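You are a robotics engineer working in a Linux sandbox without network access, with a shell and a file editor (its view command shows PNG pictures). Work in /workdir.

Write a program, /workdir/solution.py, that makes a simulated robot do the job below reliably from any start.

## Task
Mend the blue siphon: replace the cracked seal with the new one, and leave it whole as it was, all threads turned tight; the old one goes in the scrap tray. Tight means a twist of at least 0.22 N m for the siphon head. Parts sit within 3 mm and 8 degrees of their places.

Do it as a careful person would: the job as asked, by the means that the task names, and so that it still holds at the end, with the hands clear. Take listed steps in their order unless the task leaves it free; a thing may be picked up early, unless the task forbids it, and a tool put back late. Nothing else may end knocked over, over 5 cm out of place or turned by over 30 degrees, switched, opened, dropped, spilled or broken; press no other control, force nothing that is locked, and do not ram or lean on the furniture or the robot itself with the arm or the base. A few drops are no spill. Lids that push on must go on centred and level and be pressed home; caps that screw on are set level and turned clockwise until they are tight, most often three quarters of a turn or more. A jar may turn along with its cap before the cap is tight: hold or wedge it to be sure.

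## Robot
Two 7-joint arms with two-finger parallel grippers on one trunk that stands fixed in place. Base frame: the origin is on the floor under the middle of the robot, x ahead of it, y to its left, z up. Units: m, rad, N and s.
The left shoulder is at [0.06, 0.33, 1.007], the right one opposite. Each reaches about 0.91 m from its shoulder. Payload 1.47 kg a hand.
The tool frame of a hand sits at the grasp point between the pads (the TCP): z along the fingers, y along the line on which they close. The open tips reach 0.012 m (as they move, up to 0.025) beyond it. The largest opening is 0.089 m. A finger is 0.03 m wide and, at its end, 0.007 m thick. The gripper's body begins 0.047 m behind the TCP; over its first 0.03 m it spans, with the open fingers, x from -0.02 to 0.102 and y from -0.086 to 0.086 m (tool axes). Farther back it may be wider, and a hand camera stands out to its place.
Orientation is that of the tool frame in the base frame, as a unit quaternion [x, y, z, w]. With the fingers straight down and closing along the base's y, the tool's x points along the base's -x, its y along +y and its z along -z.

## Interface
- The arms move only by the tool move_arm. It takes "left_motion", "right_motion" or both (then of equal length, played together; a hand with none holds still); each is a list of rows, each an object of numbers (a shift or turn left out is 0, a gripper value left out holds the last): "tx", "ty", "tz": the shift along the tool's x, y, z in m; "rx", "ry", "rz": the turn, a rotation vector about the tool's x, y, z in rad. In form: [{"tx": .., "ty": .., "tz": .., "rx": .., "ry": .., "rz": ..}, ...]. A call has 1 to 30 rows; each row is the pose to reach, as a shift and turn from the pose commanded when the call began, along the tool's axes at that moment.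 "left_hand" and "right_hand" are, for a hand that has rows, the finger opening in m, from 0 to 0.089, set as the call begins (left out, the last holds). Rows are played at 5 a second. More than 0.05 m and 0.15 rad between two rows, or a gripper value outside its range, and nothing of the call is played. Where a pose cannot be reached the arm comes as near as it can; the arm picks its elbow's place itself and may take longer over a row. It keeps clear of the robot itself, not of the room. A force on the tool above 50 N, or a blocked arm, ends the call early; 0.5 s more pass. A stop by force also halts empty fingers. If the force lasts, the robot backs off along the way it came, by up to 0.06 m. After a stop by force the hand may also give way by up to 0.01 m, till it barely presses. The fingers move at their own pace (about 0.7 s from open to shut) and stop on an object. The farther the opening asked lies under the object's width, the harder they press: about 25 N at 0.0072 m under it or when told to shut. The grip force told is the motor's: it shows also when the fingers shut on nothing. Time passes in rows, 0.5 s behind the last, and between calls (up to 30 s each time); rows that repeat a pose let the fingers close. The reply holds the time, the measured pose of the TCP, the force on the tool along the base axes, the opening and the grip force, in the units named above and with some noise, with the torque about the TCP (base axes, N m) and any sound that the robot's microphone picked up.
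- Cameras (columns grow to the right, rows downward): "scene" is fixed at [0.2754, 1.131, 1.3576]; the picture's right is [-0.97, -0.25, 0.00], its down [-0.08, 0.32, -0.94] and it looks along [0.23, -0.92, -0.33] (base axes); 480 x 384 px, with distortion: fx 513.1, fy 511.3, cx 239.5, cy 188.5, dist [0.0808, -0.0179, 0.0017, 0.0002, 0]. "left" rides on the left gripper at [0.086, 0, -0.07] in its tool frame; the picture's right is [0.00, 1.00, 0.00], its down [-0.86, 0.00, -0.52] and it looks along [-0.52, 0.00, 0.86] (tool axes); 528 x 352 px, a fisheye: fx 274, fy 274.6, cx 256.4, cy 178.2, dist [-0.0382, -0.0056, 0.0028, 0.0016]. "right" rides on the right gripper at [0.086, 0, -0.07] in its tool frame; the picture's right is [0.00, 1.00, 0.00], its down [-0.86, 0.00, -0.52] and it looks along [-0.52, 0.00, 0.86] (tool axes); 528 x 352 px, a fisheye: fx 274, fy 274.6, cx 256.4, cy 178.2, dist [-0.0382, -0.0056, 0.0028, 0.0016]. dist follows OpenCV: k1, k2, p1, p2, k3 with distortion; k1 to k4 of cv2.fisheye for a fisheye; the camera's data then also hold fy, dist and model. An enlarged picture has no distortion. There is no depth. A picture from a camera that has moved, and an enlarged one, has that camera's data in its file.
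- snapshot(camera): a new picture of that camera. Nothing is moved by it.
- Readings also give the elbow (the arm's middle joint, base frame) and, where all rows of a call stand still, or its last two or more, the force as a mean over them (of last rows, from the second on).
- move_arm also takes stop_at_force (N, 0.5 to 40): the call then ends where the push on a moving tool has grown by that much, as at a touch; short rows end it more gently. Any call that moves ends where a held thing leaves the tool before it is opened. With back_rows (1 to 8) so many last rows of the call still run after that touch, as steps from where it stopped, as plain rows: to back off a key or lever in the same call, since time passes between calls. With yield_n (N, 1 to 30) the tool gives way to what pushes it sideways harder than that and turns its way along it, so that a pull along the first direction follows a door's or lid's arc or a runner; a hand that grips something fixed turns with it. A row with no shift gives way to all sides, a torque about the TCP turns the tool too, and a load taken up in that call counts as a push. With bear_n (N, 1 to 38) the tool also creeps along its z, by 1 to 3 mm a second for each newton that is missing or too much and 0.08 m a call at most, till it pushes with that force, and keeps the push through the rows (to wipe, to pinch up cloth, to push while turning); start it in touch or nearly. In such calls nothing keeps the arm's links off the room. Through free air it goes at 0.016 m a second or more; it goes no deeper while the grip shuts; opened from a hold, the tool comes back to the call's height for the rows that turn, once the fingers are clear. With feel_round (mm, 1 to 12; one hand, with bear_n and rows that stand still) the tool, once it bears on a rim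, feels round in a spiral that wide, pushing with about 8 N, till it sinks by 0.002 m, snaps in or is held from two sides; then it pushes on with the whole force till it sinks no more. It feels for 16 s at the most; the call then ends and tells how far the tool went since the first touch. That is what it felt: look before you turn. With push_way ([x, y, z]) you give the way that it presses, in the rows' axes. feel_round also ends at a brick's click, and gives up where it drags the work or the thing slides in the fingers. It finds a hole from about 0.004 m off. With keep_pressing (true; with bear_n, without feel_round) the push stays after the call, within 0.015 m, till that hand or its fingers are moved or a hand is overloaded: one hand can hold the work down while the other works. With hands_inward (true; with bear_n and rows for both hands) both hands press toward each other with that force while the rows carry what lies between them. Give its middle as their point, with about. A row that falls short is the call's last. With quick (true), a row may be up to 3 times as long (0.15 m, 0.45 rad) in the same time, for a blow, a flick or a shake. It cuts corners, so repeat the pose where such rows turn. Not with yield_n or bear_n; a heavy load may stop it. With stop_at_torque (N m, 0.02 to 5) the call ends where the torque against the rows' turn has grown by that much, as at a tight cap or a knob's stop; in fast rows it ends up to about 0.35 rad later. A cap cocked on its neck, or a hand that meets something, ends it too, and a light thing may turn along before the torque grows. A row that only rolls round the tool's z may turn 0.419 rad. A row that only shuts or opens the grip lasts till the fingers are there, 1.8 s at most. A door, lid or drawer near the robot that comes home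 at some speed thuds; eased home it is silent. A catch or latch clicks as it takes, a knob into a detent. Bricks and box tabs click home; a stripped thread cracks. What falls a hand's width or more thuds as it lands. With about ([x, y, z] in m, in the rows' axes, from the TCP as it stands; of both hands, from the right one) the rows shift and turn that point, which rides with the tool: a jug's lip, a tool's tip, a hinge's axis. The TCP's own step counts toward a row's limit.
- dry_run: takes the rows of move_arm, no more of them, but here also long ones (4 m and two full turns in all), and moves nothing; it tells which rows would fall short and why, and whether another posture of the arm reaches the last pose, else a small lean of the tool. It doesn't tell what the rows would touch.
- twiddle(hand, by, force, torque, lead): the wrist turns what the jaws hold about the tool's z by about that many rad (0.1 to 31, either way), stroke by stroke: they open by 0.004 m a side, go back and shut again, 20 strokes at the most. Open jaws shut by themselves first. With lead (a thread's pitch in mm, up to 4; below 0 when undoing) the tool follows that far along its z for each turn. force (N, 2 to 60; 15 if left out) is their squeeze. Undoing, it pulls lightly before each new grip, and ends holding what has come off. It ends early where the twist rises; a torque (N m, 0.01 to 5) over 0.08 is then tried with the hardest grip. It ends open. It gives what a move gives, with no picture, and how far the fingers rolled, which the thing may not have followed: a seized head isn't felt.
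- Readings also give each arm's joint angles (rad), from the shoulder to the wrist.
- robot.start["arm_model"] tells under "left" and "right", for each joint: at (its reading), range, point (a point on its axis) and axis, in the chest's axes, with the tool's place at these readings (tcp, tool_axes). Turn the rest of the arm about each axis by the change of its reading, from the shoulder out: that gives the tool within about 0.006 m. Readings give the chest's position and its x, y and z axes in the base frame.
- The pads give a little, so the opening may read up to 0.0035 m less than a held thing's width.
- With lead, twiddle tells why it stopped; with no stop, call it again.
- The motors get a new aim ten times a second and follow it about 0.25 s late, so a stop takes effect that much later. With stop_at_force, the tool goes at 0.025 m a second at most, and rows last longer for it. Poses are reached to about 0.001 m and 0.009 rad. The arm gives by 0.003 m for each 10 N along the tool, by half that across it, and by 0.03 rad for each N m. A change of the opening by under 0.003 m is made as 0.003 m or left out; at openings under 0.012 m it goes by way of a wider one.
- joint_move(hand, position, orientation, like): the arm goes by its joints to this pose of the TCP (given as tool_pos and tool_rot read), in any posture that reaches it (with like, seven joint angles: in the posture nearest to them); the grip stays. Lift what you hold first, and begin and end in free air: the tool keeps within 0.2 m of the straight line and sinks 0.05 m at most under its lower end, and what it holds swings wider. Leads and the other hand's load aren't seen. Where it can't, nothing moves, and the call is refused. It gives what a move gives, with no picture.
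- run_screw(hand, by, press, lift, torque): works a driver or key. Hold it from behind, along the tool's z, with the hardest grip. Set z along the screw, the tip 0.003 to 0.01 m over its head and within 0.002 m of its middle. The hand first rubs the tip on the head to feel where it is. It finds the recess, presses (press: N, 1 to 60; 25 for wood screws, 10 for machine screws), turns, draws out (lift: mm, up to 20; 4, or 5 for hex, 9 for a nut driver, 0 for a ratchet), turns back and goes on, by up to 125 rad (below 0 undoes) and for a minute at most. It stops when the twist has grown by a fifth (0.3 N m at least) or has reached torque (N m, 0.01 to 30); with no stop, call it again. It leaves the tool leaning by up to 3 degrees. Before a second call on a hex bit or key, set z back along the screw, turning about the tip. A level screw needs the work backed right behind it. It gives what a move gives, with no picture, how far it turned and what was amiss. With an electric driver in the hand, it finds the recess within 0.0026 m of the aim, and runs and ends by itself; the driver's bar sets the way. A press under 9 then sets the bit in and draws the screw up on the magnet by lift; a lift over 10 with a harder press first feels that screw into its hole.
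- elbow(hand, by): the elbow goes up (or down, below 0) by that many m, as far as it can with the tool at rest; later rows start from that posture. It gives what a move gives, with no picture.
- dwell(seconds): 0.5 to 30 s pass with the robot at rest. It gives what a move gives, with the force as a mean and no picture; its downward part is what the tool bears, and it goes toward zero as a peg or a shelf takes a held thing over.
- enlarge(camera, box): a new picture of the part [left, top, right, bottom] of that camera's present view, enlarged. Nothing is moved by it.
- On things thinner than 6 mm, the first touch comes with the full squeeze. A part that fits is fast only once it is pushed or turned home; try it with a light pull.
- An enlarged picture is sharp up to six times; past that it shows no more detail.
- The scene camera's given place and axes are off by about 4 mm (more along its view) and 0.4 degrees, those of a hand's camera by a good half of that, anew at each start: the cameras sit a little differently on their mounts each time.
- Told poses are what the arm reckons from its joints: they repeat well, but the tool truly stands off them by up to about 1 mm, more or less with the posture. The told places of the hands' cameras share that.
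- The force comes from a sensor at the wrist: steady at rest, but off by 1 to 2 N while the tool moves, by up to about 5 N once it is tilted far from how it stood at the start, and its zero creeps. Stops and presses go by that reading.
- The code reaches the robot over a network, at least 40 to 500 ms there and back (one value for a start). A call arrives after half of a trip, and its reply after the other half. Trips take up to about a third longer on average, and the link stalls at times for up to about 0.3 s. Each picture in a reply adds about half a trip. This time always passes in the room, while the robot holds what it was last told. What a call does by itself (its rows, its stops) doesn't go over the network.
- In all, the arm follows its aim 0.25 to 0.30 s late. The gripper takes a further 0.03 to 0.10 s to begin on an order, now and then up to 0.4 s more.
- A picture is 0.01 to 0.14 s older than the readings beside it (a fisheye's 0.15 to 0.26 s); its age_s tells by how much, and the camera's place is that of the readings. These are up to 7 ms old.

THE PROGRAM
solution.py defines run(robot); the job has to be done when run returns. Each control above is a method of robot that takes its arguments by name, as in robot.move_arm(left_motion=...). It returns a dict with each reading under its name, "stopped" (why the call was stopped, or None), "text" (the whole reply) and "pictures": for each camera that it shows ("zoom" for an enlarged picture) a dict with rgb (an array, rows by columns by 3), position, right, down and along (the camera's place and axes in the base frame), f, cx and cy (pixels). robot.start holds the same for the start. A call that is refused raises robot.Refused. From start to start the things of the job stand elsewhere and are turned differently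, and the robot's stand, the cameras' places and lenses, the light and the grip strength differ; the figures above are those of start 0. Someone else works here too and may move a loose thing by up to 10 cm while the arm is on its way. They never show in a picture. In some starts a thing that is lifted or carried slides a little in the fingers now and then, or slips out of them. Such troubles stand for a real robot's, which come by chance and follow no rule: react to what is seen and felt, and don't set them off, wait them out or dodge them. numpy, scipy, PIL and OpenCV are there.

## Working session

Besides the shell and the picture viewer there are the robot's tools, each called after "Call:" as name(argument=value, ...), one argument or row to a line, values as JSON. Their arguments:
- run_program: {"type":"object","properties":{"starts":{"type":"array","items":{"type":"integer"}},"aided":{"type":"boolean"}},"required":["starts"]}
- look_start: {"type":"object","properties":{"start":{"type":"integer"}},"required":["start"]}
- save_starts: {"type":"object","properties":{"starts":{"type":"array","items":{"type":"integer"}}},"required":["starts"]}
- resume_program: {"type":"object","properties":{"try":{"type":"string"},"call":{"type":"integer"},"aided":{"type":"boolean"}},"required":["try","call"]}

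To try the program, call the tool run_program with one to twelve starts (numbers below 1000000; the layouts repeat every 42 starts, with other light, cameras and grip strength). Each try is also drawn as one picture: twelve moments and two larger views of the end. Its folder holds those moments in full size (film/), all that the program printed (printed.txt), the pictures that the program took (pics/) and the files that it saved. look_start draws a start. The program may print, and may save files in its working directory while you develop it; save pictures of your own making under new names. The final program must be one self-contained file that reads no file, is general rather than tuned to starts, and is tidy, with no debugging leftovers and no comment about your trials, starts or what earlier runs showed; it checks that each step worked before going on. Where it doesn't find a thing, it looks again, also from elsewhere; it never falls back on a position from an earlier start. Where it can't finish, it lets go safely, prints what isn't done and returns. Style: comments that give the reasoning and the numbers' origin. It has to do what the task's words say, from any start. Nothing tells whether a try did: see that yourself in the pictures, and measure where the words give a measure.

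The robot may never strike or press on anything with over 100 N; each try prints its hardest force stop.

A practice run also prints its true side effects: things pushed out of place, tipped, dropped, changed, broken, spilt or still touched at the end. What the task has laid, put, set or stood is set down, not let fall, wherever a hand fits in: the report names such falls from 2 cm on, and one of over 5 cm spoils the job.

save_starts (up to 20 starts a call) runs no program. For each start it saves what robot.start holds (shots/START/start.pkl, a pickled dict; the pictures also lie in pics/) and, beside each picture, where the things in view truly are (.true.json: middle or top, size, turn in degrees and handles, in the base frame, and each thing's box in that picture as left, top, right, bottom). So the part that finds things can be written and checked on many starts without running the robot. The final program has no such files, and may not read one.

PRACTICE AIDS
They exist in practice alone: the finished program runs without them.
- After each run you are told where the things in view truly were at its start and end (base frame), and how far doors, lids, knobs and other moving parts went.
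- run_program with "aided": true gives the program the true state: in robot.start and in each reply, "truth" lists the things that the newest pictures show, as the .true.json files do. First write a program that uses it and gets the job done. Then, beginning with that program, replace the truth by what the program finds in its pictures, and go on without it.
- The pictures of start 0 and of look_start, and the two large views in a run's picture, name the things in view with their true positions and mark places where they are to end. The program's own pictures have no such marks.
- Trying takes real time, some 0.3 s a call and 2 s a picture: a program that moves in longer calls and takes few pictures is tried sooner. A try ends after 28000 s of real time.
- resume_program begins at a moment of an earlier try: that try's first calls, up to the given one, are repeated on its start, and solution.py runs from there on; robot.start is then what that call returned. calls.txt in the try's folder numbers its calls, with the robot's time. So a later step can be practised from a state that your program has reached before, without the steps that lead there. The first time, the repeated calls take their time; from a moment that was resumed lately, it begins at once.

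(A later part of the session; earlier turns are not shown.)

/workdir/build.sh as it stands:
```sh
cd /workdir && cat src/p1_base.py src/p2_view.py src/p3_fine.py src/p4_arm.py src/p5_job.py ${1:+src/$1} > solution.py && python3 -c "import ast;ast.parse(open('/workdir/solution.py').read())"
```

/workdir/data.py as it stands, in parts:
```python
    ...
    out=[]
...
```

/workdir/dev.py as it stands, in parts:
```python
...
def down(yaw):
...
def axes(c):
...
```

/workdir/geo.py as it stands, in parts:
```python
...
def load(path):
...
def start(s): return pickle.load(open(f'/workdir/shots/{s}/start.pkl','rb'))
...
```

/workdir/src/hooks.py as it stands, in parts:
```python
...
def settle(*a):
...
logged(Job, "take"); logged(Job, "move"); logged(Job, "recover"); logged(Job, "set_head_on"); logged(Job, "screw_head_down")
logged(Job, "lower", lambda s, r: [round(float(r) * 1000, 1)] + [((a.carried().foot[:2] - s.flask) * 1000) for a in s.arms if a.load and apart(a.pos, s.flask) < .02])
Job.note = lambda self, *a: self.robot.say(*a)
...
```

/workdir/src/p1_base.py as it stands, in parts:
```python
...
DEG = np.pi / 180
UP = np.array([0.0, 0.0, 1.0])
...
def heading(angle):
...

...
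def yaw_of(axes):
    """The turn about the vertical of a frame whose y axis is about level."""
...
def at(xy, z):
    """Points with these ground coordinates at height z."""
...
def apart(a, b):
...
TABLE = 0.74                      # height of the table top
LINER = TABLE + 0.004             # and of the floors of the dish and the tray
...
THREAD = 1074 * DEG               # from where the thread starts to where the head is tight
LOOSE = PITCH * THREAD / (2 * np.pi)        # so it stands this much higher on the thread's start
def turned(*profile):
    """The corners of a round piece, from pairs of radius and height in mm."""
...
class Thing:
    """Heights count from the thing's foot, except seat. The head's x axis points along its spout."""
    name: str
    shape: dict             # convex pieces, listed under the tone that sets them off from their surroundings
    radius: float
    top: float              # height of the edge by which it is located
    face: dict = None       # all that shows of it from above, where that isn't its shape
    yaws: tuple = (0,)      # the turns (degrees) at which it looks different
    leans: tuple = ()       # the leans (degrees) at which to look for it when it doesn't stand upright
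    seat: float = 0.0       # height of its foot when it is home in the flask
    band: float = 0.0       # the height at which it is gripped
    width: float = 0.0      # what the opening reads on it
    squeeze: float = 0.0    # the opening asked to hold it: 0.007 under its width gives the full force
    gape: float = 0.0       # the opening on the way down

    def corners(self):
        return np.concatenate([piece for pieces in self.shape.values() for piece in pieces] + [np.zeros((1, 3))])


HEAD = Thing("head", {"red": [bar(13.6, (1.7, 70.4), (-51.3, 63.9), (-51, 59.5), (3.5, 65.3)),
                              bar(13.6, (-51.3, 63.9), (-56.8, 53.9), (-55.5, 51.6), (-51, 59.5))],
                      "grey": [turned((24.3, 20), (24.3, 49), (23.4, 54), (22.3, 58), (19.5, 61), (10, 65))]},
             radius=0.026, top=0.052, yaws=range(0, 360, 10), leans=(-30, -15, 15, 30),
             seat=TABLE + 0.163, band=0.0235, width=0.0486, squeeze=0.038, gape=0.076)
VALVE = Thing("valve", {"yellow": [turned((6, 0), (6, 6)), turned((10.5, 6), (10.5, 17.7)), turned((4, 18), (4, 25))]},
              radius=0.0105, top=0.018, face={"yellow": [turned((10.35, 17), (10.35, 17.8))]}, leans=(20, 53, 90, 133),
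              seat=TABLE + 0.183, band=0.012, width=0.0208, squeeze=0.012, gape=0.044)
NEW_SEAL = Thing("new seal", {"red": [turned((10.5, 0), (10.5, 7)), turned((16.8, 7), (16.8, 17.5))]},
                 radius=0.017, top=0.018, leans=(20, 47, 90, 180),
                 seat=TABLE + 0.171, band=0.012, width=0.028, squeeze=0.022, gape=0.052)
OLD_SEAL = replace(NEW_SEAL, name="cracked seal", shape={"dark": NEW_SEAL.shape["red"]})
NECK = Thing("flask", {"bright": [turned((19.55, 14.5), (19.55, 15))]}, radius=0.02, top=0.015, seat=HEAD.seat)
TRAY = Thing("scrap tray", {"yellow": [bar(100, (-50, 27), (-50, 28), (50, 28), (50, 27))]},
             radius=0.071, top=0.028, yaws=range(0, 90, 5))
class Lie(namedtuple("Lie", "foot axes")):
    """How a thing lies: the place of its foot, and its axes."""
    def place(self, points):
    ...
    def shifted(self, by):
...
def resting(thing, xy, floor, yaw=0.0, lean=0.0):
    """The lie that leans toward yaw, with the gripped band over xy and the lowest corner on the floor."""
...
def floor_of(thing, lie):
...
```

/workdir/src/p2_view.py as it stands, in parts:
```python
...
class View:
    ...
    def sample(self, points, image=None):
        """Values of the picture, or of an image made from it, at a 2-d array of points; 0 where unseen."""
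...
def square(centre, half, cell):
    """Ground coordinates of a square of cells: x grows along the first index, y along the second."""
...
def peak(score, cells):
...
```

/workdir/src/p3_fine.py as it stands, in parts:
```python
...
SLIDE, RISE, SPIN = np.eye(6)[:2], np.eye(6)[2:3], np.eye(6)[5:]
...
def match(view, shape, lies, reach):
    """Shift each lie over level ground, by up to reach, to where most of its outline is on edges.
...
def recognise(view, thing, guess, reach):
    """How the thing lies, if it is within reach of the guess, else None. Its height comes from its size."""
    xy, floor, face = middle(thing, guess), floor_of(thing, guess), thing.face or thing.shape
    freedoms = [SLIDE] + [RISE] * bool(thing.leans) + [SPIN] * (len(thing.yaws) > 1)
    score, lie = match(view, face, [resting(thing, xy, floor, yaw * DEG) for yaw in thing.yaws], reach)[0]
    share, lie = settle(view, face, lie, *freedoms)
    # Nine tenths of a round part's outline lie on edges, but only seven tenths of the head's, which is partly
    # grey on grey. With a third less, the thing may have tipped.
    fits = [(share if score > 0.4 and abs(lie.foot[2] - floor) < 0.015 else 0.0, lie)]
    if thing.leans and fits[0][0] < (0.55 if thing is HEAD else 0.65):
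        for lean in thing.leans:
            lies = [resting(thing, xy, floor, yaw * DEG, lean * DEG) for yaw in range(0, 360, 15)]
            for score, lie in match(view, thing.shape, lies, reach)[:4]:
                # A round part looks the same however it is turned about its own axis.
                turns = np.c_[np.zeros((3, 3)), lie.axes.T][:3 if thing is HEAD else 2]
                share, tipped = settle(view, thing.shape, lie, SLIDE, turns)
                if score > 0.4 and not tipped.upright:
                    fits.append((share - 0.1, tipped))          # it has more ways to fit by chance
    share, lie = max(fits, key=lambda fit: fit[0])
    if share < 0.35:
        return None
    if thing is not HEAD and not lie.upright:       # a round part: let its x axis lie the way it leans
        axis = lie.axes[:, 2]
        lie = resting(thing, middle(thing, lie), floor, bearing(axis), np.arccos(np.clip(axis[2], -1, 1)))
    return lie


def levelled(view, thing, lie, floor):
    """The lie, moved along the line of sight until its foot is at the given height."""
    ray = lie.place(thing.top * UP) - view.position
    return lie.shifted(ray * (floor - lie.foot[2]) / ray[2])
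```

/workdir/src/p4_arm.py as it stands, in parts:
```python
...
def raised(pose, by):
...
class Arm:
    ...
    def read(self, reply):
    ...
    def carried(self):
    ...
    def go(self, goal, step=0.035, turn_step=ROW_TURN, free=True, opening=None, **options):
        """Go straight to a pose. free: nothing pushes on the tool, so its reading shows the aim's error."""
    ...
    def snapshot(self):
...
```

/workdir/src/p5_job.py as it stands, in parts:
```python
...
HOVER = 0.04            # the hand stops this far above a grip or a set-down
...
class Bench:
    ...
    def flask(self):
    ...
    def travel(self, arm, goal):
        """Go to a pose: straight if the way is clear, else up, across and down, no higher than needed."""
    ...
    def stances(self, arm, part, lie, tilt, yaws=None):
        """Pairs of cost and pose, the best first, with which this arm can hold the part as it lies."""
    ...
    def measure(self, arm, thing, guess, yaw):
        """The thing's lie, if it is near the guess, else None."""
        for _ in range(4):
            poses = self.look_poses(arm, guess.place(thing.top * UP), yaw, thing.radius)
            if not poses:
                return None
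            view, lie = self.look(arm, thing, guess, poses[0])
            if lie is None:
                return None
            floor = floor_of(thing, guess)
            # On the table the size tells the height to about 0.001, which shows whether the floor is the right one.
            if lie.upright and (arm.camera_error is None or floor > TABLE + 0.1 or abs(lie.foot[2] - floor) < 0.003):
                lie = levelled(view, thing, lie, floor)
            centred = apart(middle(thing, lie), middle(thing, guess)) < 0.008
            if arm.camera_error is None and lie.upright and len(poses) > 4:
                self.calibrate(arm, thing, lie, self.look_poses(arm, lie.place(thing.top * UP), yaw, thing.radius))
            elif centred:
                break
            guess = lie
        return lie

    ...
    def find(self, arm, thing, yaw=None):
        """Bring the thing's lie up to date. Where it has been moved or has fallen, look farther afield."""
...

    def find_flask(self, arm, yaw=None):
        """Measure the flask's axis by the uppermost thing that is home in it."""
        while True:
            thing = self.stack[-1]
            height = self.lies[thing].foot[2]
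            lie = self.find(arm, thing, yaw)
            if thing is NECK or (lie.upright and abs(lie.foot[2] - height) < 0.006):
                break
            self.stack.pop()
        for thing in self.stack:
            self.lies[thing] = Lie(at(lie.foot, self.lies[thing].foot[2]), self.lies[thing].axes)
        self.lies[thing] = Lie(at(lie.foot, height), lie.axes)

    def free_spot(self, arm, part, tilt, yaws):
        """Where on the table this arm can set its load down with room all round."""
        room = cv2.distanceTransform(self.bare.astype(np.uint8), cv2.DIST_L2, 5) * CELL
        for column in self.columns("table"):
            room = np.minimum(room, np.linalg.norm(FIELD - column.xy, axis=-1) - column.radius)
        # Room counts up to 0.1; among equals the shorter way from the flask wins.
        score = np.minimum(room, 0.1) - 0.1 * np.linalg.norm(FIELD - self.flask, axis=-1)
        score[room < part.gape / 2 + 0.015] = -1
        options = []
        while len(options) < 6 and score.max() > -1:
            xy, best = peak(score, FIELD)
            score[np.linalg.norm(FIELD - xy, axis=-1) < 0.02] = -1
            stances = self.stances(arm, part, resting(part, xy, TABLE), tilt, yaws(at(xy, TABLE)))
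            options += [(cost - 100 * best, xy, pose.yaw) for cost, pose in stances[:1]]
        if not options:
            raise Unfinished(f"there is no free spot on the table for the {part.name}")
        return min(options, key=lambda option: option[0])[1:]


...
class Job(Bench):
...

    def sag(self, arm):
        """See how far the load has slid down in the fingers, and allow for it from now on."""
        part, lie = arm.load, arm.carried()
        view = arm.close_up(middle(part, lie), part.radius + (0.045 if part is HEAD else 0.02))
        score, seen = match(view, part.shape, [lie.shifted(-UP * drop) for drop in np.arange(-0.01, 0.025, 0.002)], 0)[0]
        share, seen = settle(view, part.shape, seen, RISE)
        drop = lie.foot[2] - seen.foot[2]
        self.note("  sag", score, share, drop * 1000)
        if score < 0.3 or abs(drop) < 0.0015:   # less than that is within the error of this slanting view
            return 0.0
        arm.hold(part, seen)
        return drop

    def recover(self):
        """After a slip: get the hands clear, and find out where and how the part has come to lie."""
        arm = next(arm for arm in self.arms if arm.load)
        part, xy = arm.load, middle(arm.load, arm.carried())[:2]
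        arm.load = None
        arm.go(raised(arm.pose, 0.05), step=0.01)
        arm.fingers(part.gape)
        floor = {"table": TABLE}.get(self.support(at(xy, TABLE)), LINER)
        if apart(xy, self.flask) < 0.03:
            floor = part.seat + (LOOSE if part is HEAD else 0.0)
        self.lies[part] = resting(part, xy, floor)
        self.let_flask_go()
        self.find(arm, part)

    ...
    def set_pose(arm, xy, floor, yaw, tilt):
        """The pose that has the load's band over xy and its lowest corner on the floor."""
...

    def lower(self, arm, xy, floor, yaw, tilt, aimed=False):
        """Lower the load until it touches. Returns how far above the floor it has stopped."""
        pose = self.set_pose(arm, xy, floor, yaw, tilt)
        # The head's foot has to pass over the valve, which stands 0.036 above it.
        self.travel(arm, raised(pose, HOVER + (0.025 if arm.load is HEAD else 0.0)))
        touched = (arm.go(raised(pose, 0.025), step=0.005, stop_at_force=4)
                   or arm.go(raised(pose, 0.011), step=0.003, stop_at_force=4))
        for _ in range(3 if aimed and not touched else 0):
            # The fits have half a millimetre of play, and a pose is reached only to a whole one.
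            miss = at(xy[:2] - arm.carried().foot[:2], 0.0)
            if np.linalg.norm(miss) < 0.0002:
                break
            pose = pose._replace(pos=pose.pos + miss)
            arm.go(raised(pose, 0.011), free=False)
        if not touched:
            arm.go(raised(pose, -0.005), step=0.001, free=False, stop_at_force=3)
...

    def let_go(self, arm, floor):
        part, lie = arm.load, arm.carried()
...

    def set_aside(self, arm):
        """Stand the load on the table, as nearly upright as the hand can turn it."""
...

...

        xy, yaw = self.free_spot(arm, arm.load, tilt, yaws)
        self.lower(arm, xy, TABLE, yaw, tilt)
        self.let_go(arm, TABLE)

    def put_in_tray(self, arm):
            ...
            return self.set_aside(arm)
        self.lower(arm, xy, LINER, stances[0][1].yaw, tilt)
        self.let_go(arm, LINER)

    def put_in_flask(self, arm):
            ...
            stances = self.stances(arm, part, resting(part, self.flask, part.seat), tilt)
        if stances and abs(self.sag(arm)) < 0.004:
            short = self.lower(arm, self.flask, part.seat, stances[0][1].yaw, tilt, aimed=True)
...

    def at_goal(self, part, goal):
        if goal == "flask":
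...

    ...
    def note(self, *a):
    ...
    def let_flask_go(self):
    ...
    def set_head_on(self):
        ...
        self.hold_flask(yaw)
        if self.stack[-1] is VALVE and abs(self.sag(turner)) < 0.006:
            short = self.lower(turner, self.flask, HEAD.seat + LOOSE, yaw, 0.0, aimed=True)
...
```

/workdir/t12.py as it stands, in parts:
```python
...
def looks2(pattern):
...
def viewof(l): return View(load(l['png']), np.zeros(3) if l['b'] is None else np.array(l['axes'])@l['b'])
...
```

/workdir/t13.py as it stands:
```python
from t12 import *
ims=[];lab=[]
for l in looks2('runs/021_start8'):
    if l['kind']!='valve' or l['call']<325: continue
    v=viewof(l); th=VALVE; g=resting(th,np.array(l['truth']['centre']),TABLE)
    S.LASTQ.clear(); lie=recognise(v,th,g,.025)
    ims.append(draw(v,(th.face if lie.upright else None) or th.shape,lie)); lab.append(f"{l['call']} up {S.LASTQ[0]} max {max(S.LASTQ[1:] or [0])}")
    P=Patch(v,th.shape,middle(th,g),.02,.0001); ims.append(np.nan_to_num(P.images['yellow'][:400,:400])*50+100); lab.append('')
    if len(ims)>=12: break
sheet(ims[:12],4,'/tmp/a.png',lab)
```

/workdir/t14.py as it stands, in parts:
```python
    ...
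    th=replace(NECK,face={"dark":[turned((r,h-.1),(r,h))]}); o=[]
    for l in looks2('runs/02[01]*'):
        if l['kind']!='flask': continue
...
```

```bash
cd /workdir && cat > t15.py <<'E'
from t12 import *
ims=[]
for l in looks2('runs/02[01]*'):
    if l['kind']!='flask': continue
    v=viewof(l); th=replace(NECK,face={"dark":[turned((4,6.9),(4,7))]})
    lie=recognise(v,th,Lie(np.array(l['guess']),np.eye(3)),.025); c=lie.foot[:2]
    g=np.log(v.rgb.astype(np.float32).mean(2)+10); g=cv2.GaussianBlur(g,(0,0),1)
    a=heading(np.arange(0,360,4)*DEG).T
    def sc(xy,r,z): 
        p=v.sample(at(xy+(r-.00012)*a,z)[None],g)-v.sample(at(xy+(r+.00012)*a,z)[None],g); return np.sqrt(np.abs(p)).mean()
    way=(c-v.position[:2]); slant=np.linalg.norm(way)/(v.position[2]-.918); way/=np.linalg.norm(way); side=way[::-1]*[-1,1]
    res=[]
    for rr in (np.arange(11.3,12.2,.05),np.arange(18.8,19.6,.05)):
        b=max((sc(c+way*d/1e3+side*e/1e3,r/1e3,.918),r,d,e) for r in rr for d in np.arange(-1,1,.05) for e in (-.1,0,.1))
        res.append(np.round([b[1],b[2],b[3],7-b[2]/slant],2))
    print(l['run'],l['call'],round(slant,2),*res)
E
python3 t15.py
```

```text
020_start8 161 0.23 [11.65  0.3   0.    5.7 ] [18.95  0.35  0.    5.48]
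021_start3 164 0.24 [11.75  0.4   0.    5.37] [19.6   0.1   0.    6.59]
021_start8 157 0.25 [11.65  0.25  0.    5.98] [18.85  0.3   0.1   5.78]
021_start8 203 0.22 [11.55  0.3   0.1   5.62] [19.2  -0.1  -0.1   7.46]
021_start8 246 0.21 [11.55  0.3   0.1   5.6 ] [19.2  -0.1  -0.1   7.47]
021_start8 292 0.22 [11.65  0.25  0.1   5.88] [19.35 -0.1  -0.1   7.45]
```

```bash
cd /workdir && python3 - <<'E'
def edit(p,pairs):
    s=open(p).read()
    for a,b in pairs:
        assert s.count(a)==1,(s.count(a),a)
        s=s.replace(a,b)
    open(p,'w').write(s)
def cut(p,a,b,new):
    s=open(p).read(); i=s.index(a); j=s.index(b,i); open(p,'w').write(s[:i]+new+s[j:])
edit('src/p1_base.py',[
("""VALVE = Thing("valve", {"yellow": [turned((6, 0), (6, 6)), turned((10.5, 6), (10.5, 17.7)), turned((4, 18), (4, 25))]},
""","""VALVE = Thing("valve", {"yellow": [turned((5.2, 0), (5.9, 2), (5.9, 6)), turned((10.2, 6), (10.2, 17.9), (4, 19.6)),
                                   turned((4, 19), (4, 25))]},
"""),
("seat=TABLE + 0.183, band=0.012,","seat=TABLE + 0.183, catch=0.0035, band=0.012,"),
("seat=TABLE + 0.171, band=0.012,","seat=TABLE + 0.171, catch=0.005, band=0.012,"),
("seat=TABLE + 0.163, band=0.0235,","seat=TABLE + 0.163, catch=0.005, band=0.0235,"),
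("""    band: float = 0.0 ""","""    catch: float = 0.0      # it stops more than this short of its seat when it lands on the edge there
    band: float = 0.0 """),
("""NECK = Thing("flask", {"bright": [turned((19.55, 14.5), (19.55, 15))]}, radius=0.02, top=0.015, seat=HEAD.seat)
""","""# The neck is located by the black hole in the floor of its bore, which is sharper than its chamfered rim.
NECK = Thing("flask", {"bright": [turned((19.55, 14.5), (19.55, 15))]}, radius=0.02, top=0.0058,
             face={"dark": [turned((3.9, 5.7), (3.9, 5.8))]}, seat=HEAD.seat)
"""),
])
cut('src/p3_fine.py',"    # Nine tenths of a round","    if thing is not HEAD and not lie.upright","""    fits = [(share if score > 0.4 and abs(lie.foot[2] - floor) < 0.015 else 0.0, lie)]
    # Nine tenths of a round part's outline lie on edges, but only seven tenths of the head's, which is partly
    # grey on grey. With a quarter less, the thing may have tipped.
    if thing.leans and fits[0][0] < (0.55 if thing is HEAD else 0.68):
        for lean in thing.leans:
            lies = [resting(thing, xy, floor, yaw * DEG, lean * DEG) for yaw in range(0, 360, 15)]
            for score, lie in match(view, thing.shape, lies, reach)[:4]:
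                # A round part looks the same however it is turned about its own axis.
                turns = np.c_[np.zeros((3, 3)), lie.axes.T][:3 if thing is HEAD else 2]
                share, tipped = settle(view, thing.shape, lie, SLIDE, turns)
                if score > 0.4 and not tipped.upright:
                    fits.append((share - 0.1, tipped))          # it has more ways to fit by chance
    share, lie = max(fits, key=lambda fit: fit[0])
    if share < 0.35:
        return None
""")
edit('src/p5_job.py',[
("""            floor = floor_of(thing, guess)
            # On the table the size tells the height to about 0.001, which shows whether the floor is the right one.
            if lie.upright and (arm.camera_error is None or floor > TABLE + 0.1 or abs(lie.foot[2] - floor) < 0.003):
                lie = levelled(view, thing, lie, floor)
""","""            lie = levelled(view, thing, lie, floor_of(thing, guess))
"""),
])
edit('src/p3_fine.py',[
('''    """The lie, moved along the line of sight until its foot is at the given height."""
    ray = lie.place(thing.top * UP) - view.position
    return lie.shifted(ray * (floor - lie.foot[2]) / ray[2])''','''    """The lie, moved along the line of sight until it rests on a floor of this height."""
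    ray = lie.place(thing.top * UP) - view.position
    return lie.shifted(ray * (floor - floor_of(thing, lie)) / ray[2])''')])
cut('src/p5_job.py',"    def sag(self, arm):","    def recover(self):","")
cut('src/p5_job.py',"    def lower(self, arm, xy","    def let_go(self, arm, floor):",'''    def lower(self, arm, pose):
        """Lower the load until it touches. Returns how far above the pose it has stopped."""
        # The head's foot has to pass over the valve, which stands 0.036 above it.
        self.travel(arm, raised(pose, HOVER + (0.025 if arm.load is HEAD else 0.0)))
        if not (arm.go(raised(pose, 0.025), step=0.005, stop_at_force=4)
                or arm.go(raised(pose, 0.011), step=0.003, stop_at_force=4)):
            arm.go(raised(pose, -0.006), step=0.001, free=False, stop_at_force=3)
        return arm.pos[2] - pose.pos[2]

    def insert(self, arm, seat, yaw, tilt):
        """Bring the load home in the flask. Where that fails, draw it back and return False.

        The fits have half a millimetre of play, and the arm strays by as much on its way down. Feeling round
        in touch would rock the flask along. So the part is lifted and tried again, each time where the
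        opening most likely is, given where it was seen and where the part has been stopped so far.
        """
        pose = self.set_pose(arm, self.flask, seat, yaw, tilt)
        short = self.lower(arm, pose)
        cell = 0.0001
        offsets = square((0, 0), 0.004, cell)
        chance = np.exp(-np.linalg.norm(offsets, axis=-1) / 0.0006)
        for _ in range(30):
            missed = arm.carried().foot[:2] - self.flask
            self.note("  tap", missed * 1000, short * 1000)
            if not arm.load.catch < short < arm.load.catch + 0.006:
                break
            chance *= 1 - 0.9 * np.exp(-(np.linalg.norm(offsets - missed, axis=-1) / 0.0007)**4)
            aim = pose._replace(pos=pose.pos + at(peak(cv2.GaussianBlur(chance, (0, 0), 4), offsets)[0], 0.0))
            arm.go(raised(aim, short + 0.003))
            arm.go(raised(aim, -0.006), step=0.001, free=False, stop_at_force=3)
            short = arm.pos[2] - pose.pos[2]
        if -0.005 < short <= arm.load.catch:
            return True
        arm.go(raised(arm.pose, HOVER + 0.02), step=0.005)
        return False

''')
edit('src/p5_job.py',[
("        self.lower(arm, xy, TABLE, yaw, tilt)\n","        self.lower(arm, self.set_pose(arm, xy, TABLE, yaw, tilt))\n"),
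("        self.lower(arm, xy, LINER, stances[0][1].yaw, tilt)\n","        self.lower(arm, self.set_pose(arm, xy, LINER, stances[0][1].yaw, tilt))\n"),
])
cut('src/p5_job.py',"        if stances and abs(self.sag(arm))","    def at_goal(self",'''        if stances and self.insert(arm, part.seat, stances[0][1].yaw, tilt):
            self.let_go(arm, part.seat)
        else:
            self.set_aside(arm)

''')
cut('src/p5_job.py',"        if self.stack[-1] is VALVE and abs(self.sag","        self.let_flask_go()\n        self.set_aside(turner)",'''        if self.stack[-1] is VALVE:
            self.find_flask(turner, yaw, by=NEW_SEAL)       # it has less play in the neck than the valve in it
            if self.insert(turner, HEAD.seat + LOOSE, yaw, 0.0):
                self.lies[HEAD] = resting(HEAD, self.flask, HEAD.seat + LOOSE, yaw_of(turner.carried().axes))
                self.stack.append(HEAD)
                self.undone, turner.load = THREAD, None
                return True
''')
cut('src/p5_job.py',"    def find_flask(self, arm","    def free_spot(self",'''    def find_flask(self, arm, yaw=None, by=None):
        """Measure the flask's axis by a thing that is home in it, as a rule the uppermost."""
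        for thing in [by] if by else self.stack[::-1]:
            height = self.lies[thing].foot[2]
            lie = self.find(arm, thing, yaw)
            if lie.upright and abs(lie.foot[2] - height) < 0.001:
                for other in self.stack:
                    self.lies[other] = Lie(at(lie.foot, self.lies[other].foot[2]), self.lies[other].axes)
                return
            self.stack.remove(thing)

''')
edit('src/hooks.py',[('''lambda s, r: [round(float(r) * 1000, 1)] + [((a.carried().foot[:2] - s.flask) * 1000) for a in s.arms if a.load and apart(a.pos, s.flask) < .02])''','''lambda s, r: round(float(r) * 1000, 1))''')])
E
sh build.sh hooks.py; python3 t13.py; python3 t10.py valve 'new seal' 'cracked seal' neck
```

```text
  valve 13 170 true [ 0.4  -0.01  0.75] 0 off guess 73 None 0.0
  valve 3 170 true [0.56 0.15 0.75] 91 off guess 21 (array([558.48, 147.94, 750.28]), 91) 0.97
  valve 3 172 true [0.56 0.15 0.75] 91 off guess 0 (array([558.42, 148.22, 751.1 ]), 102) 0.95
  valve 3 181 true [0.56 0.15 0.75] 91 off guess 1 (array([557.55, 148.09, 751.11]), 102) 0.97
  valve 3 190 true [0.56 0.15 0.75] 91 off guess 1 (array([558.26, 148.14, 751.08]), 102) 0.96
  valve 3 199 true [0.56 0.15 0.75] 91 off guess 0 (array([558.89, 147.9 , 751.07]), 102) 0.96
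  valve 15 169 true [ 0.53 -0.2   0.75] 2 off guess 73 (array([ 592.55, -212.15,  751.35]), 0) 1.0
valve 39 [0.76 0.79 0.97] 4.735171794891357
new seal 25 [0.79 0.86 1.  ] 1.346867561340332
cracked seal 14 [0.87 0.88 0.95] 0.7562065124511719
neck 13 [0.63 1.   1.  ] 0.32071518898010254
```

Call:
run_program(
  starts=[8,3,13],
  aided=true,
)

```text
start 8: the program ran to its end; ended at 1215 s after 749 calls; force stops 0; side effects: none; picture: runs/025_start8/film.png
truly, at the start (base frame, m): siphon flask middle [0.562, 0.044, 0.829], turned -99.0 degrees; new seal middle [0.625, -0.095, 0.753], turned -107.0 degrees; siphon head middle [0.562, 0.043, 0.938], turned -99.0 degrees; scrap top [0.716, 0.032, 0.744], turned -80.0 degrees
truly, at the end (base frame, m): siphon flask middle [0.56, 0.038, 0.829], turned -96.0 degrees; new seal middle [0.561, 0.039, 0.92], turned -105.0 degrees; siphon head middle [0.56, 0.038, 0.938], turned -95.0 degrees; cracked seal middle [0.715, 0.031, 0.753], turned -173.0 degrees; scrap top [0.716, 0.032, 0.744], turned -80.0 degrees
done 749

start 3: the program ran to its end; ended at 581 s after 299 calls; force stops 0; side effects: none; picture: runs/025_start3/film.png
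truly, at the start (base frame, m): siphon flask middle [0.525, -0.004, 0.829], turned -96.0 degrees; new seal middle [0.655, -0.091, 0.753], turned -58.0 degrees; siphon head middle [0.525, -0.004, 0.938], turned -96.0 degrees; scrap top [0.69, 0.105, 0.744], turned -90.0 degrees; grate bar middle [0.484, -0.33, 0.757], turned 0.0 degrees
truly, at the end (base frame, m): siphon flask middle [0.526, -0.004, 0.829], turned -96.0 degrees; siphon head middle [0.526, -0.004, 0.938], turned -134.0 degrees; cracked seal middle [0.693, 0.104, 0.753], turned -101.0 degrees; scrap top [0.69, 0.105, 0.744], turned -90.0 degrees; grate bar middle [0.484, -0.33, 0.757], turned 0.0 degrees; firebrick middle [0.478, -0.483, 0.751], turned 0.0 degrees
done 299

start 13: the program ran to its end; ended at 284 s after 164 calls; force stops 0; side effects: none; picture: runs/025_start13/film.png
truly, at the start (base frame, m): siphon flask middle [0.501, 0.158, 0.829], turned -84.0 degrees; new seal middle [0.49, -0.067, 0.753], turned -88.0 degrees; siphon head middle [0.501, 0.157, 0.938], turned -84.0 degrees; scrap top [0.64, 0.155, 0.744], turned -90.0 degrees; spares dish middle [0.49, -0.067, 0.746], turned -88.0 degrees; grate bar middle [0.434, -0.28, 0.757], turned 0.0 degrees; grate bar middle [0.47, -0.28, 0.757], turned 0.0 degrees
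truly, at the end (base frame, m): siphon flask middle [0.501, 0.158, 0.829], turned -84.0 degrees; new seal middle [0.59, 0.007, 0.749], turned -24.0 degrees; brass valve middle [0.424, 0.056, 0.752], turned -59.0 degrees; siphon head middle [0.649, -0.021, 0.775], turned -51.0 degrees; cracked seal middle [0.642, 0.154, 0.753], turned -69.0 degrees; scrap top [0.64, 0.155, 0.744], turned -90.0 degrees; spares dish middle [0.49, -0.067, 0.746], turned -88.0 degrees; scrap tray middle [0.64, 0.155, 0.754], turned -90.0 degrees; grate bar middle [0.542, -0.28, 0.757], turned 0.0 degrees; grate bar middle [0.578, -0.28, 0.757], turned 0.0 degrees; grate bar middle [0.506, -0.28, 0.757], turned 0.0 degrees; bar rest middle [0.56, -0.28, 0.746], turned -90.0 degrees; grate bar middle [0.614, -0.28, 0.757], turned 0.0 degrees; grate bar middle [0.47, -0.28, 0.757], turned 0.0 degrees; grate bar middle [0.65, -0.28, 0.757], turned 0.0 degrees; grate bar middle [0.434, -0.28, 0.757], turned 0.0 degrees
FAILED 164 Unfinished('neither hand has the reach and the room to move the new seal')
```

```bash
cd /workdir && cat > lg.sh <<'E'
#!/bin/sh
# compact log: lg.sh run_dir [from call]
awk -v a=${2:-0} '$1+0>=a && $1 ~ /^[0-9]+$/' runs/$1/log.txt | grep -v "joints allow" | awk '{ if ($2=="tap") {t=t" "$0; gsub(/[0-9]+ +tap/,"|",t)} else { if (t!="") {gsub(/ +/," ",t); print "   taps" t; t=""}; print } }' | sed 's/ \+/ /g; s/dguess/dg/; s/y -0.0 lean 0 //' | cut -c1-${3:-330}
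E
chmod +x lg.sh; ./lg.sh 025_start8 140 700| grep -v "look l new seal"; echo; ./lg.sh 025_start3 150 500 | grep -v look; echo; ./lg.sh 025_start13 140
```

```text
142 lower left -> 0.20
146 look l cracked seal yaw 155 [715.3 30.4 753.3] q [0.97] dg [-1.6 0.4 0.3] err [ 0.3 -0.6 0.3] -173.00 0
146 move cracked seal tray -> None
146 choose_hand new seal flask -> ('left', 173, 0)
158 take left new seal -> True
161 look l flask yaw 170 [563.3 44.8 829. ] q [1.0] dg [-1.2 0.6 0. ] err [1.3 0.8 0. ] -99.00 0
165 lower left -> 6.90
 taps | [0. 0.2] 6.88 | [-0.2 -0.7] 6.88 | [ 1.4 -0.2] 6.88 | [-0.7 0.3] 0.08
175 move new seal flask -> None
175 choose_hand valve flask -> ('left', 266, 0)
178 look l valve yaw 226 [505.6 135.6 753.1] q [1.0] dg [0.8 0.4 0.6] err [ 1.6 -0.4 1.1] -92.00 0
187 take left valve -> True
194 lower left -> 6.00
 taps | [-0.4 -0.1] 6.00 | [0.8 0.3] 6.10 | [-0.8 -0.7] 4.60 | [ 0.9 -0.2] 6.00 | [-0. 0.7] 5.90 | [ 0.3 -0.7] 5.80 | [-0.8 -0.4] -0.20
210 look l valve yaw 270 [564.9 44.2 934.5] q [1.0] dg [ 1.6 0.3 -1. ] err [ 1.9 -0.8 -1.5] -88.00 0
210 move valve flask -> None
213 look l head yaw 263 [ 513.6 -163.5 774.4] y -87.4 lean 0 q [0.78] dg [-0.5 -0.3 -0.6] err [ 1.6 0.5 -0.6] -88.00 0
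220 take left head -> True
222 look l valve yaw 255 [564.2 43.9 934.7] q [0.94] dg [-0.7 -0.5 -0.8] err [ 1.2 -1.1 -1.3] -88.00 0
226 look l valve yaw 255 [564.3 43.6 935.3] q [1.0] dg [ 0. -0.6 -0.2] err [ 1.3 -1.4 -0.7] -88.00 0
231 look l valve yaw 255 [566.2 44.1 935.5] q [1.0] dg [1.9 0.5 0. ] err [ 1.2 0.1 -0.5] -87.00 0
237 lower left -> 6.30
 taps | [-0.1 0.2] 6.35 | [-0.4 -0.2] 6.15 | [ 1.1 -0.3] 6.15 | [ 0.1 -1.2] 5.95 | [0.3 0.1] 6.05 | [-0.7 1.9] 5.95 | [1.1 0.8] 6.05 | [-1.2 0.7] 5.85 | [-0.4 0.4] 5.95 | [-0.7 -0.7] 5.85 | [0.2 1.1] 5.95 | [-1.9 -0.4] 5.95 | [ 0.9 -1.7] 5.95 | [ 1.1 -1.1] 5.85 | [-1.2 -1. ] 6.05 | [1.9 0.3] 5.95 | [ 0.2 -0.2] 5.95 | [-0.2 -2.4] 6.05 | [0.7 1.7] 6.15 | [-0.8 0.5] 6.05 | [ 1.6 -0.4] 8.85 | [-0.7 -2.2] 6.15 | [-2.1 1.3] 5.85 | [1.3 1.7] 6.05 | [-1.2 0.3] 5.95 | [-1.6 -1.8] 5.95 | [ 1.9 -1.2] 5.95 | [-0.1 1.1] 5.95 | [0.4 2.5] 6.05 | [-0.2 -1.5] 6.05
307 lower left -> 0.10
311 look l head yaw 252 [ 513.7 -165. 774.2] y -107.2 lean 0 q [0.82] dg [ 1.6 -1. -0.8] err [ 1.7 -0. -0.8] -107.00 0
311 set_head_on -> False
311 move head table -> None
311 move valve flask -> None
313 look l head yaw 253 [ 513. -165.4 774.1] y -107.3 lean 0 q [0.87] dg [-0.8 -0.5 -0.9] err [ 1. -0.4 -0.9] -107.00 0
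320 take left head -> True
322 look l valve yaw 256 [563.5 41. 934.2] q [0.94] dg [-1.6 -2. -1.3] err [ 0.5 -1. -1.8] -80.00 0
326 look l valve yaw 256 [563.8 41.8 935. ] q [1.0] dg [ 0.2 0.6 -0.5] err [ 0.8 -0.2 -1. ] -80.00 0
331 look l valve yaw 256 [566.2 41.5 935.4] q [1.0] dg [ 2.4 -0.5 -0.1] err [ 1.2 -0.5 -0.6] -81.00 1
337 lower left -> 6.40
 taps | [-0.3 0.1] 6.45 | [ 1.1 -0.5] 6.15 | [-0.4 0.6] 5.95 | [ 0.2 -0.3] 6.15 | [-0.1 1. ] 5.85 | [-0.5 -1.3] 6.05 | [0.9 0.3] 5.95 | [-1.4 0.3] 5.65 | [-0.7 -0.9] 6.05 | [ 0.4 -1.6] 6.05 | [0.8 0.9] 5.95 | [-0.6 1.5] 5.85 | [-1.5 -0.7] 5.85 | [ 0.5 -1.4] 6.15 | [1.8 1.2] 5.85 | [1.2 1.6] 5.85 | [ 1.9 -0. ] 6.05 | [-1.2 0.4] 5.85 | [0.2 0.1] 5.95 | [ 1.6 -1.4] 7.45 | [0.6 2. ] 5.95 | [-1.2 0.7] 6.05 | [-1.3 -1.9] 5.95 | [-1. 1.] 6.05 | [-2.2 0.4] 5.85 | [ 0.5 -0.4] 5.85 | [-1.6 1.9] 6.15 | [-0.5 -2.7] 5.95 | [-0.3 -0.3] 5.85 | [-0.5 2.1] 6.05
407 lower left -> 0.10
411 look l head yaw 253 [ 514.3 -164.6 774.5] y -107.6 lean 0 q [0.79] dg [ 1.6 -0.4 -0.5] err [ 2.3 0.4 -0.5] -108.00 0
411 set_head_on -> False
411 move head table -> None
411 move valve flask -> None
413 look l head yaw 252 [ 513.3 -164.8 774.3] y -107.6 lean 0 q [0.87] dg [-1. -0.4 -0.7] err [ 1.3 0.2 -0.7] -108.00 0
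420 take left head -> True
422 look l valve yaw 256 [562.8 40.1 934.8] q [0.93] dg [-1.9 -1.7 -0.7] err [ 0.8 -0.9 -1.2] -80.00 0
426 look l valve yaw 256 [563.1 40.5 934.9] q [1.0] dg [ 0.3 0.3 -0.6] err [ 1.1 -0.5 -1.1] -80.00 0
431 look l valve yaw 256 [566. 40. 935.5] q [1.0] dg [ 2.9 -0.7 0. ] err [ 1. -0. -0.5] -79.00 1
437 lower left -> 6.30
 taps | [-0.2 -0.3] 6.25 | [0.7 0.4] 6.25 | [0.1 0.6] 6.25 | [ 0.2 -0.1] 6.15 | [-0.6 0.2] 5.85 | [ 1. -1.4] 5.95 | [-0.8 -0.5] 6.05 | [-0.1 -1.3] 5.95 | [-0.8 1.6] 6.05 | [ 1.2 -0.7] 5.85 | [-1. 0.4] 6.05 | [0.4 1.2] 5.95 | [1.6 0.3] 5.95 | [-1.2 -1. ] 6.05 | [-1.9 0.2] 5.75 | [1.3 1.3] 6.15 | [ 0.1 -1. ] 5.85 | [0.1 2.2] 6.05 | [-0.8 1.9] 5.85 | [-0.3 -2.1] 5.95 | [-1.6 0.7] 5.95 | [ 1.3 -0.4] 7.95 | [-1. -0.4] 6.05 | [-2.5 -0.8] 5.85 | [0.1 0.8] 6.15 | [ 1.3 -0.8] 7.35 | [ 2.5 -0.5] 7.95 | [-1.2 -1.5] 5.95 | [ 0.7 -1.8] 6.05 | [1.3 1. ] 6.75
507 lower left -> 0.00
511 look l head yaw 253 [ 513.8 -164.6 774.2] y -107.5 lean 0 q [0.87] dg [ 1.2 -0.7 -0.8] err [ 1.8 -0.6 -0.8] -108.00 0
511 set_head_on -> False
511 move head table -> None
511 move valve flask -> None
513 look l head yaw 252 [ 513.8 -164.3 774.5] y -107.6 lean 0 q [0.85] dg [-0. 0.2 -0.5] err [ 1.8 -0.3 -0.5] -108.00 0
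520 take left head -> True
522 look l valve yaw 255 [563.2 38.9 936.2] q [0.94] dg [-1.4 -0.6 0.7] err [ 1.2 -0.1 0.2] -77.00 0
526 look l valve yaw 255 [563.4 38.8 935. ] q [1.0] dg [ 0.3 0.1 -0.5] err [ 1.4 -0.2 -1. ] -77.00 0
531 look l valve yaw 255 [565.1 38.8 935.6] q [1.0] dg [ 1.7 -0.1 0.1] err [ 1.1 -0.2 -0.4] -78.00 0
537 lower left -> 6.30
 taps | [ 0.3 -0.4] 6.35 | [0.1 0.5] 6.35 | [-0.5 -0.2] 6.05 | [-1. -0.] 6.05 | [1.1 0.7] 6.05 | [-1. 0.4] 5.85 | [ 0.2 -1.4] 5.85 | [ 1.8 -0.1] 5.75 | [-0.4 0.9] 6.15 | [ 1.2 -0.4] 5.75 | [-0.3 -1. ] 5.95 | [0.3 1.8] 5.95 | [-0.8 -1.1] 6.25 | [-1.1 1.2] 6.05 | [ 1.1 -1.1] 6.05 | [-1.6 -0.8] 6.15 | [0.2 0.3] 6.05 | [1.2 1.6] 5.95 | [-1.4 -0. ] 5.95 | [-1. 1.6] 5.95 | [-0. -2.1] 5.85 | [-2.3 0.7] 6.15 | [1.4 0.6] 6.05 | [-0.1 -2.1] 5.95 | [ 1.4 -1. ] 8.75 | [-1. -2.1] 5.85 | [0.1 0.4] 5.95 | [ 1. -2.1] 5.85 | [1.5 1.4] 7.55 | [-0.1 2.7] 5.85
607 lower left -> 0.20
611 look l head yaw 253 [ 513.2 -165. 773.6] y -106.8 lean 0 q [0.85] dg [ 1. -0.6 -1.4] err [ 1.2 -0. -1.4] -107.00 0
611 set_head_on -> False
611 move head table -> None
611 move valve flask -> None
613 look l head yaw 253 [ 513. -165.1 774.3] y -106.8 lean 0 q [0.88] dg [-0.2 -0.3 -0.7] err [ 1. -0.1 -0.7] -107.00 0
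620 take left head -> True
622 look l valve yaw 255 [562. 37.7 934.1] q [0.94] dg [-1.8 -1.3 -1.4] err [ 1. -0.3 -1.9] -80.00 0
626 look l valve yaw 255 [562.1 38. 934.3] q [1.0] dg [ 0. -0. -1.2] err [ 1.1 -0. -1.7] -80.00 0
631 look l valve yaw 255 [563.4 37.9 935.3] q [1.0] dg [ 1.2 -0.3 -0.2] err [ 0.4 -0.1 -0.7] -80.00 0
637 lower left -> 6.00
 taps | [0.1 0.1] 6.05 | [-0.3 0.1] 5.95 | [-0.3 -0.8] 5.85 | [1.3 0.2] 5.85 | [-0.2 0.9] 5.95 | [ 0.9 -1.2] 6.15 | [-1.4 -0.5] 6.05 | [ 0.9 -0.1] 6.15 | [-0.7 0.4] 6.15 | [0.6 0.7] 5.95 | [ 0.1 -2.1] 5.95 | [-1.6 1.3] 5.95 | [ 0.3 -0.7] 5.85 | [0.7 2.2] 5.95 | [-1. -1.5] 5.95 | [0.2 1.9] 6.05 | [1.8 1. ] 5.85 | [-1.4 0.2] 6.05 | [-0.9 1.6] 6.05 | [ 1.9 -0.6] 5.95 | [1.4 0.9] 6.05 | [-0.7 -0.6] 6.05 | [-2.8 -1.1] -0.15
681 set_head_on -> True
686 slip 0.55 -0.71
686 undone 800.05 None
697 slip 0.51 0.88
697 undone 621.73 None
708 slip 0.52 0.10
708 undone 440.95 None
719 slip 0.59 0.62
719 undone 261.47 None
730 slip 0.55 0.41
730 undone 81.26 None
738 ! left stopped in row 19 (left hand): the torque grew by the amount asked; the commanded pose is now the measured one []
741 slip 0.57 -0.39
741 undone 4.04 stopped in row 19 (left hand): the torque grew by the amount asked; the commanded pose is now the measured one
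745 screw_head_down -> True
747 look l head yaw 86 [561.2 38.9 938.7] y -94.3 lean 0 q [0.84] dg [-1.8 -0.3 0.6] err [1.2 0.9 0.7] -95.00 0

152 calibrate right new seal -> [array([-0.9, -1. , 2. ]), array([-0.3, -0. , 1.1])]
161 take right new seal -> True
168 lower right -> 0.10
 taps | [0.1 0.5] 0.09
172 move new seal flask -> None
172 choose_hand valve flask -> ('right', -226, 0)
181 take right valve -> True
187 lower right -> 5.30
 taps | [-0.2 0.2] 5.27 | [ 0.6 -0.9] 7.87 | [0.3 0.6] 8.17 | [-0.6 -0.5] 6.57 | [ 1.1 -0.4] 7.97 | [-0.8 0.6] 2.07
201 move valve flask -> None
212 take left head -> True
230 lower left -> 3.20
 taps | [-0.2 0.2] 3.25
230 set_head_on -> True
235 slip 0.62 8.71
235 undone 800.56 None
246 slip 0.66 0.01
246 undone 611.73 None
257 slip 0.68 -0.30
257 undone 431.42 None
268 slip 0.73 0.62
268 undone 252.33 None
279 slip 0.67 -0.84
279 undone 70.88 None
288 ! left stopped in row 19 (left hand): the torque grew by the amount asked; the commanded pose is now the measured one []
291 slip 0.68 0.42
291 undone -38.72 stopped in row 19 (left hand): the torque grew by the amount asked; the commanded pose is now the measured one
295 screw_head_down -> True

141 look l cracked seal yaw 293 [642.4 153.6 752.1] q [0.97] dg [-0.6 1.3 -0.9] err [ 0.4 -0.4 -0.9] -69.00 0
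141 move cracked seal tray -> None
141 choose_hand new seal flask -> ('left', 297, 0)
146 look l new seal yaw 297 [490. -66.8 750.7] q [1.0] dg [-2. 1.2 -2.3] err [ 0. 0.2 -2.3] -88.00 0
153 take left new seal -> True
154 ! left stopped in row 8 (left hand): the held thing left the tool; the commanded pose is now the measured one [('heard', 'thud')]
159 look l new seal NONE ([0.59, 0.007, 0.749], 0)
162 scan left new seal -> [591.9 5.6 740. ]
164 look l new seal yaw 208 [589.4 6.7 748.9] q [0.97] dg [-2.5 1.1 -0.1] err [-0.6 -0.3 -0.1] -24.00 0
164 recover -> None
164 Traceback (most recent call last):
```

```bash
cd /workdir && sed -n '/^21[4-9] \|^22[0-9] \|^23[0-9] /p' runs/025_start8/moves.txt | cut -c1-135; cat > src/x_feel.py <<'E'

def run(robot):
    def tr():
        return [(t['name'][:9],t['centre'],t.get('tilt')) for t in robot.snapshot(camera='left')['truth'] if t['name'] in('siphon flask','new seal','brass valve','siphon head')]
    side='left'
    print(robot.start[side+'_tool_pos'],robot.start['time'],tr())
    robot.enlarge(camera='left',box=[180,120,340,280]); robot.snapshot(camera='right')
    r=robot.move_arm(**{side+'_motion':[dict(tx=0.0)]*3},feel_round=4,bear_n=8)
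    print(r['time'],r['stopped'],[r[k] for k in r if 'went' in k],r['left_tool_pos'],r['right_tool_pos'],r['left_contact_force'],r['right_contact_force'])
    print(tr())
E
sh build.sh x_feel.py
```

```text
214 t368.3 l n2 [0.5129, -0.1639, 0.8428] yaw -87.2 tilt -0.3 F[0.0, 0.1, -0.2] T[-0.02, -0.01, 0.0] w0.0757 0.0 q[1.33, 1.038, -0.922,
216 t370.8 l n8 [0.5142, -0.1627, 0.8023] yaw -87.2 tilt 0.3 F[0.7, -0.2, 0.0] T[0.03, 0.09, -0.01] w0.0757 0.0 q[1.323, 1.091, -0.888,
217 t372.6 l n5 [0.514, -0.1634, 0.7817] yaw -87.2 tilt 0.3 F[0.2, 0.2, -0.1] T[-0.01, 0.02, 0.01] w0.0757 0.1 q[1.318, 1.117, -0.869, 
218 t374.5 l n4 [0.5138, -0.164, 0.7833] yaw -87.2 tilt 0.0 F[0.9, -0.7, 2.1] T[-0.07, 0.12, 0.02] w0.0488 28.0 q[1.319, 1.112, -0.867,
219 t376.2 l n5 [0.5134, -0.1639, 0.7945] yaw -87.2 tilt 0.2 F[0.5, 0.1, -0.8] T[-0.01, 0.08, 0.0] w0.0488 27.7 q[1.321, 1.094, -0.873,
220 t377.6 l n4 [0.5136, -0.1629, 0.8277] yaw -87.2 tilt 0.2 F[0.1, 0.0, -0.8] T[0.01, 0.01, 0.0] w0.0488 27.7 q[1.319, 1.047, -0.888, 
221 t380.4 l n10 [0.5514, -0.0088, 1.0052] yaw -104.8 tilt -0.1 F[0.8, 0.0, -1.1] T[0.0, 0.1, 0.0] w0.0488 27.6 q[1.307, 0.665, -1.072,
223 t383.7 r n12 [0.5162, -0.1534, 0.9642] yaw 76.7 tilt -89.8 F[0.4, -1.8, -1.7] T[0.25, -0.06, 0.11] w0.0751 0.1 q[0.077, 0.237, -0.2
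224 t385.1 r n4 [0.5418, -0.0458, 0.8842] yaw 76.7 tilt -90.0 F[0.7, -1.7, -1.7] T[0.25, -0.05, 0.14] w0.0751 0.1 q[0.201, 0.515, -0.07
225 t386.1 l n1 [0.5513, -0.0097, 1.0063] yaw -104.7 tilt -0.1 F[0.3, 0.2, -0.9] T[-0.02, 0.04, 0.0] w0.0488 27.8 q[1.307, 0.665, -1.07
227 t387.1 r n1 [0.547, -0.0273, 0.8845] yaw 76.6 tilt -89.9 F[0.4, -2.3, -1.5] T[0.24, -0.04, 0.11] w0.0751 0.0 q[0.223, 0.529, -0.056
228 t390.6 r n14 [0.5632, 0.0414, 0.8852] yaw 76.7 tilt -89.9 F[0.4, -2.1, -1.8] T[0.28, -0.06, 0.12] w0.0751 0.0 q[0.305, 0.597, 0.019
229 t392.4 r n4 [0.5629, 0.0413, 0.8851] yaw 76.6 tilt -89.8 F[-0.8, -1.9, -1.2] T[0.34, -0.11, 0.16] w0.042 27.8 q[0.305, 0.597, 0.019
230 t393.3 l n1 [0.5504, -0.0087, 1.0054] yaw -104.7 tilt -0.1 F[0.6, 0.2, -1.0] T[-0.02, 0.08, 0.0] w0.0488 28.0 q[1.312, 0.661, -1.07
232 t394.4 l n1 [0.5526, -0.0088, 0.9946] yaw -104.7 tilt -0.2 F[0.5, 0.5, -0.5] T[-0.07, 0.05, 0.01] w0.0488 27.8 q[1.318, 0.667, -1.0
234 t395.9 l n3 [0.5644, 0.0422, 1.0199] yaw -104.5 tilt -0.1 F[0.6, -0.2, -1.1] T[0.03, 0.07, 0.01] w0.0488 27.6 q[1.278, 0.599, -1.09
235 t398.4 l n9 [0.5654, 0.0422, 0.9801] yaw -104.5 tilt -0.1 F[0.6, 0.2, -0.8] T[-0.02, 0.08, 0.01] w0.0488 28.4 q[1.312, 0.632, -1.10
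236 t400.0 l n5 [0.5649, 0.0422, 0.9663] yaw -104.5 tilt -0.1 F[0.5, 0.4, -0.9] T[-0.05, 0.06, 0.01] w0.0488 28.1 q[1.316, 0.639, -1.09
237 t402.4 l n18 [0.5649, 0.0427, 0.9616] yaw -104.5 tilt -0.1 F[0.4, 0.3, 0.0] T[-0.01, 0.09, 0.01] w0.0488 28.0 q[1.316, 0.641, -1.09
238 t403.2 l n1 [0.5655, 0.0415, 0.9643] yaw -104.5 tilt 0.4 F[0.5, 0.2, -0.8] T[-0.02, 0.06, 0.0] w0.0488 27.9 q[1.326, 0.639, -1.1, 1
239 t405.3 l n16 [0.5645, 0.0419, 0.9614] yaw -104.5 tilt 0.4 F[0.3, 0.1, 0.3] T[-0.02, 0.09, 0.01] w0.0488 27.9 q[1.319, 0.642, -1.093
```

Call:
resume_program(
  try="025_start8",
  call=237,
  aided=true,
)

```text
start 8: the program ran to its end; ended at 409 s after 5 calls; force stops 0; side effects: ss bottle is still touched; ss head is still touched; picture: runs/026_start8/film.png
truly, at the start (base frame, m): siphon flask middle [0.562, 0.044, 0.829], turned -99.0 degrees; new seal middle [0.625, -0.095, 0.753], turned -107.0 degrees; siphon head middle [0.562, 0.043, 0.938], turned -99.0 degrees; scrap top [0.716, 0.032, 0.744], turned -80.0 degrees
truly, at the end (base frame, m): siphon flask middle [0.563, 0.044, 0.829], turned -98.0 degrees; siphon head middle [0.563, 0.044, 0.947], turned -104.0 degrees; cracked seal middle [0.715, 0.031, 0.753], turned -173.0 degrees; scrap top [0.716, 0.032, 0.744], turned -80.0 degrees; spares dish middle [0.625, -0.094, 0.746], turned -107.0 degrees; scrap tray middle [0.716, 0.032, 0.754], turned -80.0 degrees; grate bar middle [0.57, -0.33, 0.757], turned 0.0 degrees; grate bar middle [0.534, -0.33, 0.757], turned 0.0 degrees; grate bar middle [0.606, -0.33, 0.757], turned 0.0 degrees; grate bar middle [0.642, -0.33, 0.757], turned 0.0 degrees; bar rest middle [0.66, -0.33, 0.746], turned -90.0 degrees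; grate bar middle [0.678, -0.33, 0.757], turned 0.0 degrees; siphon leaflet middle [0.972, -0.048, 0.873], turned -87.0 degrees; grate bar middle [0.714, -0.33, 0.757], turned 0.0 degrees; grate bar middle [0.75, -0.33, 0.757], turned 0.0 degrees
[0.5648, 0.0424, 0.9617] 402.4 [('siphon fl', [0.563, 0.044, 0.829], 0), ('new seal', [0.564, 0.044, 0.92], 0), ('siphon he', [0.565, 0.042, 0.953], 0)]
409.1 stopped in row 3 (left hand): it sank and bears again, or is held from two sides; the commanded pose is now the measured one [[-0.0014, 0.0021, -0.0058]] [0.5639, 0.0446, 0.9557] [0.563, 0.0412, 0.8849] [0.0, -0.6, 0.7] [-0.4, -1.4, -1.1]
[('siphon fl', [0.563, 0.044, 0.829], 0), ('new seal', [0.564, 0.044, 0.92], 0), ('siphon he', [0.563, 0.044, 0.947], 0)]
```

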